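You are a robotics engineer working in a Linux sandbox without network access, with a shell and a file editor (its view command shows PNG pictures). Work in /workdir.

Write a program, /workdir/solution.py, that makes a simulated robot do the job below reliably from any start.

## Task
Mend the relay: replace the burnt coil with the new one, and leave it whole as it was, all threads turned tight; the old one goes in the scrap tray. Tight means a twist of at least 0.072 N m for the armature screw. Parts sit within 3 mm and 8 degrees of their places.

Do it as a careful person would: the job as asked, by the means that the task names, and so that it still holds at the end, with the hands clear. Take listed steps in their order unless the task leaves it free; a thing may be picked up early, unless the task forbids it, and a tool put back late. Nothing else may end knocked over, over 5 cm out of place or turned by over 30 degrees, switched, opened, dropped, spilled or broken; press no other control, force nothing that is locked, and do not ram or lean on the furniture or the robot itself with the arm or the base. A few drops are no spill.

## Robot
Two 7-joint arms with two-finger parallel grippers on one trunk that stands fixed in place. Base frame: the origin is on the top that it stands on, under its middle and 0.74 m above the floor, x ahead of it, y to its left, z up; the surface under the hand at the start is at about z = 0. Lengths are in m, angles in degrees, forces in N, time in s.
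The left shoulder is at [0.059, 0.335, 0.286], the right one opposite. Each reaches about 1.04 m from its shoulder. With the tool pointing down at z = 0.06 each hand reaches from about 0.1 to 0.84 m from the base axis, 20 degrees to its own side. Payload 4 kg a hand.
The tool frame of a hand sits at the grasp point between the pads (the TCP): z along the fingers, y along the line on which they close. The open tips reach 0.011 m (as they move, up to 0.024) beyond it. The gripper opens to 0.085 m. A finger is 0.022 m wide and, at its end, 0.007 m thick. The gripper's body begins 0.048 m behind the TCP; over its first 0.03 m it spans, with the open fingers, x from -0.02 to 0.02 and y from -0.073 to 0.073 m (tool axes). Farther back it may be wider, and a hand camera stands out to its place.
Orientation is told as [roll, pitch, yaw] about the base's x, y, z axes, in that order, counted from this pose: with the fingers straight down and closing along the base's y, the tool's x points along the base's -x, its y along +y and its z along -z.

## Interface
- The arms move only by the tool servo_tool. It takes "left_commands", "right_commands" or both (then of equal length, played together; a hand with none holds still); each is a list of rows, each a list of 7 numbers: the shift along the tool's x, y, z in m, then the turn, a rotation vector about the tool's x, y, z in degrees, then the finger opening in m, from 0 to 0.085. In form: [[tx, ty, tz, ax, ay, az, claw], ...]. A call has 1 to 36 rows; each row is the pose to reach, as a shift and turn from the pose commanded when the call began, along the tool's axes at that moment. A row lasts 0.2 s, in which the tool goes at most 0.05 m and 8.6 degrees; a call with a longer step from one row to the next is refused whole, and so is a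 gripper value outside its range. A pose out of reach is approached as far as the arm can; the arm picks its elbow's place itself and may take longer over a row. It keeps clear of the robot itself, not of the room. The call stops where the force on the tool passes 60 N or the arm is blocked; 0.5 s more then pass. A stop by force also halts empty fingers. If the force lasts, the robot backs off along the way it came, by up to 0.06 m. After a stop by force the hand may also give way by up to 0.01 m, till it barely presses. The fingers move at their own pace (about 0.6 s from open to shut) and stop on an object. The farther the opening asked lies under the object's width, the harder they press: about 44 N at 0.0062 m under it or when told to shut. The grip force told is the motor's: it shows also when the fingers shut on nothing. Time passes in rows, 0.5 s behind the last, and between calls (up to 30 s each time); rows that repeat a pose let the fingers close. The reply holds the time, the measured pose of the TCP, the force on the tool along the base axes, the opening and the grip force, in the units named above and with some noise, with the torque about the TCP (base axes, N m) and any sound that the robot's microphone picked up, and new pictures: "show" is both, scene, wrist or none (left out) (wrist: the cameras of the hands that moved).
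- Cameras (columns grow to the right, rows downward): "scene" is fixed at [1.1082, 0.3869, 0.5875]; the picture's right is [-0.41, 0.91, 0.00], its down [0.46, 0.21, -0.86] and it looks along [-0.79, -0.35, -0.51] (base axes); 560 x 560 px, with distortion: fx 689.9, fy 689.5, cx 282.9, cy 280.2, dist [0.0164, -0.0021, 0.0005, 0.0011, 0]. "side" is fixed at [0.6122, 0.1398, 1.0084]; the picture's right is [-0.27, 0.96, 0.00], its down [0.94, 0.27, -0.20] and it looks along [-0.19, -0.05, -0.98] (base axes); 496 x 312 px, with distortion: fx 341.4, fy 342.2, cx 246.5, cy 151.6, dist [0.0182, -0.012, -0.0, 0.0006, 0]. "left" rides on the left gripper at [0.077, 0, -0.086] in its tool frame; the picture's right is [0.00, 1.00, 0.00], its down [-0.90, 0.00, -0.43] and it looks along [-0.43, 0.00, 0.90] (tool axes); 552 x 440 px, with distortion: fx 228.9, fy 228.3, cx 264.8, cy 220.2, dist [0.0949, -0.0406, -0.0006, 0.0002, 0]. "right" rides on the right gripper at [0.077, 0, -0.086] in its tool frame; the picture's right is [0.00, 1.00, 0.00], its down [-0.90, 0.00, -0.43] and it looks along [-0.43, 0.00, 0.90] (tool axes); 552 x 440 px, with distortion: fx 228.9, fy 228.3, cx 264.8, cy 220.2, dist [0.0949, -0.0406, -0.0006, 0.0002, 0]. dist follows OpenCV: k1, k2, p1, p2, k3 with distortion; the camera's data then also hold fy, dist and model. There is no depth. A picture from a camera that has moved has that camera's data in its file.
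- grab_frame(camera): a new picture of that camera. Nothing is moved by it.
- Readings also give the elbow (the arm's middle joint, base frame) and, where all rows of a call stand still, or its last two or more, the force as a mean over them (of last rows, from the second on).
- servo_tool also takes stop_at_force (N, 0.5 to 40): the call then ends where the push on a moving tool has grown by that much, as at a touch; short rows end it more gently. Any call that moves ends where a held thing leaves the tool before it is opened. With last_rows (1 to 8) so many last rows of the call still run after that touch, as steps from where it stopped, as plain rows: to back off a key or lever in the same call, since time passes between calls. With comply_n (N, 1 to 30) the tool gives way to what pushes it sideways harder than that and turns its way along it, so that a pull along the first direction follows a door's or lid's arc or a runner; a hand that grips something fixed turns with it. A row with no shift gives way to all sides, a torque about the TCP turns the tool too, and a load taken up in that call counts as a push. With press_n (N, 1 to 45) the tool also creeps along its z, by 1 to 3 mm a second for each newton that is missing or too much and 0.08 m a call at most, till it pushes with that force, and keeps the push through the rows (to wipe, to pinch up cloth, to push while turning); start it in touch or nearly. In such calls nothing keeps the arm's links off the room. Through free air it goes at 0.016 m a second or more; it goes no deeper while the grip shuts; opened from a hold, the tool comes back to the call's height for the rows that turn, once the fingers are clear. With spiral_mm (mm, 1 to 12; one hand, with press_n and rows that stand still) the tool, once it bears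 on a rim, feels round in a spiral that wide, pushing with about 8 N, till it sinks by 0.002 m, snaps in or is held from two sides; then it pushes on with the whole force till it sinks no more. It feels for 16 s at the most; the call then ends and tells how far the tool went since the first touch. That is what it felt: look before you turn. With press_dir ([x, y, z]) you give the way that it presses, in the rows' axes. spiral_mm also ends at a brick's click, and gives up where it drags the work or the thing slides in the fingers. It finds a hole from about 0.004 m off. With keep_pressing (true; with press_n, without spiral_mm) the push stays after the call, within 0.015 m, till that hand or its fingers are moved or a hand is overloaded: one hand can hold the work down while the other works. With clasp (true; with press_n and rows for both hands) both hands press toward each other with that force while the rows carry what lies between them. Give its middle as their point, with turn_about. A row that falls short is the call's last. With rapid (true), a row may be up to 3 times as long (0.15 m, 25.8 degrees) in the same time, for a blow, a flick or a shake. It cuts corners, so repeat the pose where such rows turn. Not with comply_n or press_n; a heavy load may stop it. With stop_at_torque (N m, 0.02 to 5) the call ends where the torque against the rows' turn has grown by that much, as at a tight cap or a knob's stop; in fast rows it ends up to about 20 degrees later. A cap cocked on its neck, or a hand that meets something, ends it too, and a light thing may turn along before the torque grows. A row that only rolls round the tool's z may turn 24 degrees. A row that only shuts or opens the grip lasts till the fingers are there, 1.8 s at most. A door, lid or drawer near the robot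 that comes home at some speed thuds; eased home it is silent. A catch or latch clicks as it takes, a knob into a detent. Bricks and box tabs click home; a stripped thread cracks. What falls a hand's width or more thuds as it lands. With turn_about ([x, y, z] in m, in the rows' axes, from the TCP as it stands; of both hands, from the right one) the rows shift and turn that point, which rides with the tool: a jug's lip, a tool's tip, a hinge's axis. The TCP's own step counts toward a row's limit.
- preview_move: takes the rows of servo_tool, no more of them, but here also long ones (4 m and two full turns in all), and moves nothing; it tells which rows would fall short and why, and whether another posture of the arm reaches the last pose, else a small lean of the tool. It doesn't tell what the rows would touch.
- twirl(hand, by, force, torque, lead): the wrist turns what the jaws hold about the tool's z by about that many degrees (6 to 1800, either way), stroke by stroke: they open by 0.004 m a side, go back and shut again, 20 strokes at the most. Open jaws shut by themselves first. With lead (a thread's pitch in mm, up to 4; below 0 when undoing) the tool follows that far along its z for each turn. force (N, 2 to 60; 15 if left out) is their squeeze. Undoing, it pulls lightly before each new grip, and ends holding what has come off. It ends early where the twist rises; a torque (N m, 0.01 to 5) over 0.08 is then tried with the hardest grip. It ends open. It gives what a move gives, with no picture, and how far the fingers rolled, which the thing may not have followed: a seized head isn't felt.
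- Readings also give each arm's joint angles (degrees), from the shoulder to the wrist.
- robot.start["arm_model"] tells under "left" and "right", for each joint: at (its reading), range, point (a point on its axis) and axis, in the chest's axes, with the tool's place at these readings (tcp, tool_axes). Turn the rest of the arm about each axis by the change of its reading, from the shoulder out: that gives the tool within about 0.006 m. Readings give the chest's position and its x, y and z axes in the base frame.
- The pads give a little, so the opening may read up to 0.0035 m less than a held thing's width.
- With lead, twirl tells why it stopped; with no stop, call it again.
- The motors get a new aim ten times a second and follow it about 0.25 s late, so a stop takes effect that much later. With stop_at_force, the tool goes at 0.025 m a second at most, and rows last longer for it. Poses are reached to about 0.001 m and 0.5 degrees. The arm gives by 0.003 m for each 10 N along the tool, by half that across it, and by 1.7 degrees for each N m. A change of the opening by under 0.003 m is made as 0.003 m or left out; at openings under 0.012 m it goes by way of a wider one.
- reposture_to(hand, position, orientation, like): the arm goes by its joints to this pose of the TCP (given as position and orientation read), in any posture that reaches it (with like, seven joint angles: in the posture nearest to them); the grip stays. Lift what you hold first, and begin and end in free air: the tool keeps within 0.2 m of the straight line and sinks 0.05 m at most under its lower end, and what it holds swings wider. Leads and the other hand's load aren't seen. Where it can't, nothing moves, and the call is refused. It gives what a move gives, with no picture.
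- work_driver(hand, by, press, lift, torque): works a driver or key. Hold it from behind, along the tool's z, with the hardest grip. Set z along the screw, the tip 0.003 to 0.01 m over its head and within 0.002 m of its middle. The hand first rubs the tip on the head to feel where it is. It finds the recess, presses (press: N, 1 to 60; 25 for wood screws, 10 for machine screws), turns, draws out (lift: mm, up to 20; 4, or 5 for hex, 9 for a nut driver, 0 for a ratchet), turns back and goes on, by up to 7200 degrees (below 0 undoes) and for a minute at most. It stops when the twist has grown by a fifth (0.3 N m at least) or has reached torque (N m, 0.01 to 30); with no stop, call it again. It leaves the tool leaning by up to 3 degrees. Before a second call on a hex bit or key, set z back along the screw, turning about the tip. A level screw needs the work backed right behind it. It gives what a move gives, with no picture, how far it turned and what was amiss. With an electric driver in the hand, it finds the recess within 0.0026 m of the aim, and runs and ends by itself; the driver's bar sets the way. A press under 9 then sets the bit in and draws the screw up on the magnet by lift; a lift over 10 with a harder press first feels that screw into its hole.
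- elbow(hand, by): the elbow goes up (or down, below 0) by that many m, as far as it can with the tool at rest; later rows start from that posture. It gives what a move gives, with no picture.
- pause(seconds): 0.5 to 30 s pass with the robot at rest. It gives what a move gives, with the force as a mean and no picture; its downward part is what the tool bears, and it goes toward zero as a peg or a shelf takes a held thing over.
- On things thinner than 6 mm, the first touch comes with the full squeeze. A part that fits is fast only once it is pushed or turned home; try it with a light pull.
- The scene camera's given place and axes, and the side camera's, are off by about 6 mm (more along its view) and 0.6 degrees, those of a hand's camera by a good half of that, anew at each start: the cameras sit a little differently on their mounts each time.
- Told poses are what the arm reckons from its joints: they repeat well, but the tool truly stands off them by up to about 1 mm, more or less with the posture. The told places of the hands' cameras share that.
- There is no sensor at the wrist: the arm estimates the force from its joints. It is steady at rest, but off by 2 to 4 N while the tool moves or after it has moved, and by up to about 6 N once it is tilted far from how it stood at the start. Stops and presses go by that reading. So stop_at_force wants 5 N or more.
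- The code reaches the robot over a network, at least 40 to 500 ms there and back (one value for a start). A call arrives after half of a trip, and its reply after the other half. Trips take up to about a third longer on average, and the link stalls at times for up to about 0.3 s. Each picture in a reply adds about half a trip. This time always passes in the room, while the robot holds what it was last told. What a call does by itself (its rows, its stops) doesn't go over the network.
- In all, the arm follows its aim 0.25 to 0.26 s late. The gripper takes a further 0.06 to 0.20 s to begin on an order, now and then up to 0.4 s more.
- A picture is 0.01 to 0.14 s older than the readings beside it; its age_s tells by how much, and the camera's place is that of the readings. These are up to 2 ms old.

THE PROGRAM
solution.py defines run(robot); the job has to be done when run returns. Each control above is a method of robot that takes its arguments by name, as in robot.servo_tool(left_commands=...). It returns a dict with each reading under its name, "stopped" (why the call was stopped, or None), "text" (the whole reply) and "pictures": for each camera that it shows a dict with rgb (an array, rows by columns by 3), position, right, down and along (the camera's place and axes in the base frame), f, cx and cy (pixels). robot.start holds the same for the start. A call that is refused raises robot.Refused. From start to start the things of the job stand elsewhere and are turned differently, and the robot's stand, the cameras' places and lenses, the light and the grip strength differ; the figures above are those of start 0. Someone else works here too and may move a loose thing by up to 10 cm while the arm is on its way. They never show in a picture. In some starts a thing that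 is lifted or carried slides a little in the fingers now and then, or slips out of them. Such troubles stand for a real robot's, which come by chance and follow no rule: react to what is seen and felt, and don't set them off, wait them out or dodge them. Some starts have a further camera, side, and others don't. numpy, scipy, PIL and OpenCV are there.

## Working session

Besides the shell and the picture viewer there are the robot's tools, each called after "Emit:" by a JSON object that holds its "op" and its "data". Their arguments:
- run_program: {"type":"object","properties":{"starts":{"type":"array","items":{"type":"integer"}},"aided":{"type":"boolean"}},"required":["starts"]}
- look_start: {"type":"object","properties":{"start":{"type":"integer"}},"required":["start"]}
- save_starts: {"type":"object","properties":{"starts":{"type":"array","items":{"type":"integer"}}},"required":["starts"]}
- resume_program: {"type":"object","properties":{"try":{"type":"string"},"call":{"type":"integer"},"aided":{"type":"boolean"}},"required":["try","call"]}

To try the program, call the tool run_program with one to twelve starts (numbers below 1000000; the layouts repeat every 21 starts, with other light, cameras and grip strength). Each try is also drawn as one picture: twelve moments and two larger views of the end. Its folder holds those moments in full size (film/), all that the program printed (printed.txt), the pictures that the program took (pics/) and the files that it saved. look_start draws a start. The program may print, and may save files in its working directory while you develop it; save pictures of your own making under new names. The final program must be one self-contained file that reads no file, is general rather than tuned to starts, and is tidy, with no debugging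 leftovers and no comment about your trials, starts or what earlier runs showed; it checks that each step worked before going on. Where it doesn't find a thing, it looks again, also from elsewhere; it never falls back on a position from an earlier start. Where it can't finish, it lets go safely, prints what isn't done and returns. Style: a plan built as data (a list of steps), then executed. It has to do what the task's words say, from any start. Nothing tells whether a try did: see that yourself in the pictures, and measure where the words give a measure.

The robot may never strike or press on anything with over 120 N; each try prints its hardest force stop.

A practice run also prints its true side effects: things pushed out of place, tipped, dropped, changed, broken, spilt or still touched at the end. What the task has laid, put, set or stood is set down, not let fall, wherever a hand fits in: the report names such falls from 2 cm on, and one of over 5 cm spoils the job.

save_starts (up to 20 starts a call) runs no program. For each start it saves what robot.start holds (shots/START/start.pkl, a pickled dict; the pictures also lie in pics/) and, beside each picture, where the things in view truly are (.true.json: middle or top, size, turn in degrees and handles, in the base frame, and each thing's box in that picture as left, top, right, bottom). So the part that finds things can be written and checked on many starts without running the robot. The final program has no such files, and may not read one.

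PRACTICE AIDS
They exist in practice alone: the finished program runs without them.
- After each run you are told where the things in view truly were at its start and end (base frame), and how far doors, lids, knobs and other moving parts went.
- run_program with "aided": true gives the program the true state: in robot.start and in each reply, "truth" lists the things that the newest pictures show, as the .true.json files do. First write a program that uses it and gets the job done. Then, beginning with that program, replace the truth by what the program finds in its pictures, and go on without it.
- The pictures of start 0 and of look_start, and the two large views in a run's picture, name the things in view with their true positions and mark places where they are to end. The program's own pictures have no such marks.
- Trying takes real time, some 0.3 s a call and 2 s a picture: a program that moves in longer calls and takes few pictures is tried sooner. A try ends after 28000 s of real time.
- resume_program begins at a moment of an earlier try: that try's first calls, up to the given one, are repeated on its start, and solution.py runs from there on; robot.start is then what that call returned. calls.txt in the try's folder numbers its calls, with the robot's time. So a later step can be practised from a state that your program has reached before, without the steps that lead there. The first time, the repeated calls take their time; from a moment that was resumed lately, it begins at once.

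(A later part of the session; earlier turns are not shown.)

```bash
cd /workdir && cat mk mkx py lg st sub.py crop.py; ls dev; cat dev/d_log.py; cat dev/lab2.py; ls runs | tail -40
```

```text
#!/bin/bash
# mk [dev]: build solution.py
cd /workdir; cat dev/m_{geom,hand,shape,view,parts,find,bench,job}.py > solution.py
[ -n "$1" ] && cat "${@/#/dev/}" >> solution.py
python -m py_compile solution.py && wc -l solution.py; python -m pyflakes solution.py 2>/dev/null | grep -v "redefinition"
#!/usr/bin/env python
# mkx RUN/START CALL|vVIEW script.py : solution.py that resumes with the state of that moment; script defines go(job)
import sys,pickle,base64,glob,os,subprocess,zlib
r,at,script=sys.argv[1:4]; d='/workdir/runs/'+r.replace('/','_start'); src=os.environ.get('FROM',r); sd='/workdir/runs/'+src.replace('/','_start')
model=pickle.load(open(sd+'/model.pkl' if os.path.exists(sd+'/model.pkl') else f"/workdir/shots/{r.split('/')[1]}/start.pkl",'rb')); model={k:model[k] for k in('arm_model','chest position')}
if at[0]=='v':
    hands={}
    for f in sorted(glob.glob(d+'/S_*.pkl'))[:int(at[1:])]:
        v=pickle.load(open(f,'rb')); hands[v['side']]=dict(mount=v['mount'],offset=v['offset'],part=v['part'],held=v['held'])
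    st=dict(parts=v['state'],hands=hands,job={})
else:
    f=open(d+'/states.pkl','rb')
    while True:
        n,st=pickle.load(f)
        if n>=int(at): break
ov=[pickle.load(open(f,'rb')) for f in sorted(glob.glob(sd+'/S_*_survey.pkl'))[:3]]
blob=base64.b64encode(zlib.compress(pickle.dumps((model,st,[(o['pic'],o['last']) for o in ov])))).decode()
subprocess.run(['./mk','d_log.py'])
open('/workdir/solution.py','a').write(f"\nBLOB='{blob}'\n"+open('/workdir/dev/d_resume.py').read()+open('/workdir/dev/'+script).read())
#!/bin/bash
PYTHONPATH=/workdir/dev:$PYTHONPATH exec python "$@"
#!/bin/bash
# lg RUN/START [from-call] [to-call]: log without the routine lines
f=runs/${1/\//_start}/log.txt
awk -v a=${2:-0} -v b=${3:-99999} '{c=substr($1,2)+0; if(c>=a&&c<=b) print}' $f | grep -v "search .*\(survey\|measure\)" | sed 's/  */ /g; s/\[ /[/g; s/ \]/]/g' | cut -c1-${W:-210}
#!/usr/bin/env python
# st RUN/START: the strokes in short
import sys,re
for a in sys.argv[1:]:
    print('#',a); out=[]
    for l in open('/workdir/runs/'+a.replace('/','_start')+'/log.txt'):
        c=l.split()[0][1:]
        m=re.search(r'stroke (-?1) (\d+) head (\S+) (\w+)(?: d (\S+) top (\S+))?',l)
        if m: out.append(f"{m[3]}{'' if m[2]=='6' else 'F'+m[2]}"+(f"/{float(m[5]):.0f}" if m[5] and abs(float(m[5])-178)>8 else '')+('T' if m[4]=='True' else ''))
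        elif ' tip ' in l:
            m=re.search(r'tip (\d+) (\S+) \[(.*?)\] true (\S+)',l); out.append(f"G{m[2]}[{','.join(f'{float(x):.0f}' for x in m[3].split())}|{m[4]}]")
        elif 'STOPPED' in l and 'torque' in l: out.append('!')
        elif re.search('== (undo|tighten)',l): out.append('\n['+c+'] '+l.split(']',1)[1].strip()[:10])
        elif 'TROUBLE' in l: out.append('\n['+c+'] '+l.split(']',1)[1].strip()[8:].split('[')[0][:80])
    print(' '.join(out))
def sub(f,a,b):
    f='/workdir/dev/'+f; s=open(f).read(); assert s.count(a)==1,(f,a,s.count(a)); open(f,'w').write(s.replace(a,b))
def between(f,a,b,new):
    f='/workdir/dev/'+f; s=open(f).read(); i=s.index(a); j=s.index(b,i+1) if b else len(s); open(f,'w').write(s[:i]+new+s[j:])
# crop.py COLS HALF_MM run/start:n:thing ...   crops around a thing's true centre
from lab2 import *
items=[]
for a in sys.argv[3:]:
    r,n,w=a.split(':'); v,b=load(r,int(n)); w={'s':'armature screw','a':ARM,'d':DRV,'c':COV,'n':NEW,'o':OLD}.get(w)
    if w is None: items.append((v,[],[0,0,552,440])); continue
    c=tc(v,w); u=v.project(c); h=float(sys.argv[2])/1000/pixel_size(v,c)
    items.append((v,[],[int(max(0,u[0]-h)),int(max(0,u[1]-h)),int(u[0]+h),int(u[1]+h)]))
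show(items,int(sys.argv[1]),W=int(os.environ.get('W',400)))
a_job.py
a_log.py
base.py
cal.py
cal2.py
chk.py
d_log.py
d_resume.py
data.py
kin.py
lab.py
lab2.py
m_bench.py
m_find.py
m_geom.py
m_hand.py
m_job.py
m_parts.py
m_shape.py
m_view.py
mk.sh
old_hand.py
p1.py
parts.py
parts2.py
tip.py
v.py
vis0.py
x_data.py
x_in.py
x_screw.py
x_tmp.py
x_tq.py


# ---- development only: logging against the truth
import pickle, traceback
np.set_printoptions(precision=2,suppress=True,linewidth=220)
class D: calls=0; t=0; truth={}; fresh=set(); n=0; tag=''; f=open('log.txt','w'); job=None; rest={}; last=''; leaning=False
TN={'cover':'relay cover','armature':'relay armature','burnt coil':'burnt coil','new coil':'coil','driver':'cross screwdriver','tray':'scrap tray'}
def log(*a): print(f'[{D.calls} t{D.t:.0f}]',*a,file=D.f,flush=True)
def note(rep):
    t=rep.get('truth') or []
    if isinstance(t,dict): t=t['things']
    for x in t:
        if 'centre' not in x: continue
        n=x['name']; D.truth[n]=x; c=vec(*x['centre'])
        h=next((h for h in((D.job.left,D.job.right) if D.job else()) if h.part and TN[h.part.name]==n),None)
        if h:
            o=apply(inv(h.pose),c); old=D.rest.get((n,h.side)); D.rest.pop(n,None)
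            if old is None or np.abs(o-old).max()>.0026:
                log('INHAND' if old is None else 'SLIDE',n,h.side,o*1e3,'belief',apply(h.held,h.part.middle)*1e3,'yaw',x['yaw'],'tilt',x['tilt'],'z',c[2]); D.rest[n,h.side]=o
        else:
            D.rest.pop((n,'left'),None); D.rest.pop((n,'right'),None); old=D.rest.get(n)
            if n=='armature screw':
                if (x['tilt']>3)!=D.leaning: log('SCREW',x['centre'],'tilt',x['tilt']); D.leaning=x['tilt']>3
            elif old is None or np.abs(c-old).max()>.004:
                log('AT' if old is None else 'MOVED',n,x['centre'],'yaw',x['yaw'],'tilt',x['tilt'])
                D.rest[n]=c
def err(part,pose):
    t=D.truth.get(TN.get(part.name))
    if t is None or pose is None: return ''
    lying=pose@inv(part.rests[0])
    return f"err {(apply(pose,part.middle)-t['centre'])*1e3} yaw {wrap(heading(lying)-t['yaw'],min(part.period,180)):.1f} tilt {math.degrees(math.acos(np.clip(lying[2,2],-1,1))):.0f}/{t['tilt']}"
def patch(cls,name):
    def deco(f):
        old=getattr(cls,name); setattr(cls,name,lambda s,*a,**k:f(old,s,*a,**k))
    return deco
D.states=open('states.pkl','wb')
def snapshot(j):
    return dict(parts={k:(p.state,p.pose) for k,p in j.parts.items()},job={k:v for k,v in vars(j).items() if isinstance(v,(int,float,np.ndarray,type(None),np.floating))},
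        hands={h.side:dict({k:v for k,v in vars(h).items() if k not in('link','arm','view')},part=h.part and h.part.name) for h in(j.left,j.right)},index=D.index)
D.index=0
@patch(Link,'call')
def _(old,s,name,**k):
    if D.job: pickle.dump((D.calls,snapshot(D.job)),D.states); D.states.flush()
    try: rep=old(s,name,**k)
    except s.robot.Refused as e:
        log('REFUSED',name,str(e)[:200]); raise
    D.calls+=1; D.t=rep['time_s']; note(rep)
    odd=[l for l in rep['text'].split('\n') if l.strip() and not l.startswith(('left_','right_','chest','time_s','stopped in','picture','truth')) and not any(w in l for w in('joints allow','hardest press','stops so far'))]
    if odd and name!='reposture_to' or any('heard' in l for l in odd): log('TEXT',[l[:160] for l in odd])
    if 'stop_at_torque' in k and rep['stopped']: log('STOPPED torque',rep['stopped'][:20],rep['left_wrist_torque'],rep['left_joint angles'][6])
    elif rep['stopped'] and not('stop_at_force' in k and 'as much as was asked' in rep['stopped']): log('STOPPED',rep['stopped'][:170])
    return rep
@patch(View,'__init__')
def _(old,s,pic,hand):
    old(s,pic,hand); D.n+=1; pic=dict(pic); pic['rgb']=cv2.imencode('.png',pic['rgb'])[1]
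    name=[f.name for f in traceback.extract_stack() if f.name not in('_','<lambda>','look','__init__','<genexpr>')][-1]; s.name=D.last=f'{D.n:03d}_{name}'
    state={p.name:(p.state,p.pose) for p in D.job.parts.values()}
    pickle.dump(dict(pic=pic,side=hand.side,last={k:v for k,v in hand.link.readings.items() if k not in('pictures','text','truth')},truth=dict(D.truth),mount=hand.mount,offset=hand.offset,state=state,held=hand.held,part=hand.part and hand.part.name),open(f'S_{s.name}.pkl','wb'))
@patch(Job,'__init__')
def _(old,s,robot): old(s,robot); D.job=s; note(robot.start); pickle.dump({k:robot.start[k] for k in('arm_model','chest position')},open('model.pkl','wb'))
@patch(Bench,'match')
def _(old,s,part,view,pose):
    r=old(s,part,view,pose); log(' match',part.name,part.state,view.name,f'{r[0]:.2f} d',(apply(r[1],part.middle)-apply(pose,part.middle))*1e3,err(part,r[1])); return r
@patch(Bench,'search')
def _(old,s,part,view,*a):
    r=old(s,part,view,*a); log(' search',part.name,view.name,f'{r[0]:.2f}',None if r[1] is None else apply(r[1],part.middle)*1e3,err(part,r[1])); return r
@patch(Bench,'measure')
def _(old,s,h):
    r=old(s,h); log(' measure',h.side,s.relay.pose[:3,3]*1e3,f'{heading(s.relay.pose):.2f}','offset',h.offset*1e3); return r
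@patch(Bench,'spot')
def _(old,s,h,o,t):
    r=old(s,h,o,t); log(' spot',h.part.name,r[:3,3]*1e3,round(heading(r))); return r
@patch(Bench,'review_hold')
def _(old,s,h):
    b=h.held; old(s,h)
    if h.part is s.driver: log(' hold',D.last,f'{h.view.likeness(h.part,h.pose@h.held)[0]:.2f}',err(h.part,h.pose@h.held))
    if h.held is not b: log(' REVIEW',h.part.name,D.last,(apply(h.held,h.part.middle)-apply(b,h.part.middle))*1e3,rotvec(h.held@inv(b)),err(h.part,h.pose@h.held))
@patch(Hand,'touch_down')
def _(old,s,g):
    r=old(s,g); log(' lower',s.part.name,f'{r*1e3:.1f}',s.pose[:2,3]*1e3,'q',np.round(s.read('joint angles')),err(s.part,s.pose@s.held)); return r
def _head(view,near,model,old=head_from_above):
    r=old(view,near,model); t=D.truth.get('armature screw'); hole=apply(D.job.seat(D.job.armature),STANDING_HEAD)
    log(' head',view.name,f'{r[0]:.2f} off',(r[1]-near)[:2]*1e3,'to hole',(r[1]-hole)*1e3,*(('true',(t['centre']-hole)[:2]*1e3,t['foot_top_z'],t['tilt']) if t else())); return r
head_from_above=_head
def _side(view,near,old=head_from_side):
    r=old(view,near); t=D.truth.get('armature screw')
    log(' side',view.name,f'{r[0]:.2f} h {(r[1][2]-D.job.top)*1e3:.1f} u {(r[1]-near)@upright_axes(view,near)[0]*1e3:.1f}',*(('true',t['foot_top_z'][1],t['tilt']) if t else())); return r
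head_from_side=_side
@patch(Job,'seen_too_high')
def _(old,s,p):
    r=old(s,p); log(' seen high',D.last,r*1e3,s.too_high(p)*1e3,err(s.left.part,p)); return r
@patch(Hand,'press')
def _(old,s,f,**k):
    r=old(s,f,**k); log(' press',f,k,s.pose[:3,3]*1e3,s.read('wrist_force')); return r
@patch(Hand,'close')
def _(old,s,w):
    r=old(s,w); log(' close',s.side,r,s.width,s.read('wrist_force'),s.read('orientation'),'q',np.round(s.read('joint angles'))); return r
@patch(Job,'stroke')
def _(old,s,sense,force):
    S='armature screw'; a=D.truth.get(S,{}).get('yaw',0); r=old(s,sense,force); t=D.truth.get(S)
    log(' stroke',sense,force,f'head {s.head*1e3:.1f}',r,*(('d',(-sense*(t['yaw']-a))%360,'top',t['foot_top_z'][1]) if t else())); return r
def _tip(sightings,tip,old=locate_tip):
    r=old(sightings,tip); t=D.truth.get(TN['driver'])
    log(' tip' if len(sightings)>1 else ' peek',sightings[-1][0].name[:3],f'{r[0]:.2f}',(r[1]-TIP)*1e3,'true',t and round((apply(inv(sightings[-1][1]),t['centre'])[2]+.1023-.168)*1e3,1)); return r
locate_tip=_tip
def _tabs(view,side,old=tab_contrast):
    r=old(view,side); t=D.truth.get('coil'); log(' tabs',view.name,f'{r:.3f}','true side',t and abs(round(wrap(heading(side)-t['yaw'],180)))); return r
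tab_contrast=_tabs
def _cal(*a,old=calibrate):
    r=old(*a); log(' calibrate',f'{r[0]:.2f}'); return r
calibrate=_cal
def _step(text,f):
    def g(job,*a):
        log('==',text)
        try: return f(job,*a)
        except Exception as e:
            log('TROUBLE',type(e).__name__,e,[f'{x.name}:{x.lineno}' for x in traceback.extract_tb(e.__traceback__) if x.name not in('_','<lambda>','g')]); raise
    return g
_w={}
for _s in PLAN:
    if _s[1] not in _w: _w[_s[1]]=_step(_s[1].__name__,_s[1])
PLAN=[(s[0],_w[s[1]],*s[2:]) for s in PLAN]
Job.undo_screw=_w[Job.undo_screw]; Job.recover=_step('recover',Job.recover)
def run(robot,old=run):
    old(robot); log('END',{n:(t['centre'],t['yaw'],t['tilt']) for n,t in D.truth.items()}); print('calls',D.calls,'time',D.t)
import os; os.environ['MODS']='geom hand shape view parts find bench job'
from lab import *
TN={'cover':COV,'armature':ARM,'burnt coil':OLD,'new coil':NEW,'driver':DRV,'tray':'scrap tray'}
class Off(Job):
    def __init__(s):
        s.parts=make_parts(); s.relay,s.cover,s.armature,s.burnt,s.coil,s.driver,s.tray=s.parts.values(); s.overviews=[]
def load(run,n):
    """view number n of a run, with a bench in the state of that moment"""
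    f=glob.glob(f"/workdir/runs/{run.replace('/','_start')}/S_{n:03d}_*.pkl")[0]; d=raw(f); h=FH(d['side']); L=d['last']
    h.mount=d['mount']; h.pose=frame(L[h.side+'_position']-d['offset'],facing(*L[h.side+'_orientation'])); h.width=L[h.side+'_gripper_width']
    v=View(d['pic'],h); v.truth=d['truth']; v.name=d['name']; v.extra=d; v.last=L; b=Off()
    for k,(st,P) in d['state'].items(): b.parts[k].state,b.parts[k].pose=st,P
    return v,b
def err(part,pose,v):
    t=v.truth.get(TN.get(part.name))
    if t is None or pose is None: return ''
    lying=pose@inv(part.rests[0])
    return f"err {((apply(pose,part.middle)-t['centre'])*1e3).round(1)} yaw {wrap(heading(lying)-t['yaw'],min(part.period,180)):.1f} tilt {math.degrees(math.acos(np.clip(lying[2,2],-1,1))):.0f}/{t['tilt']}"
022_start15
023_start15
024_start2
024_start4
025_start21
025_start25
025_start29
025_start31
025_start32
025_start34
025_start37
025_start38
027_start21
028_start21
029_start21
030_start21
031_start42
031_start43
031_start45
031_start47
031_start48
031_start49
031_start51
031_start54
031_start56
031_start57
031_start60
031_start61
032_start12
032_start42
032_start45
032_start54
032_start60
032_start61
033_start12
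034_start12
035_start12
035_start42
035_start54
035_start61
```

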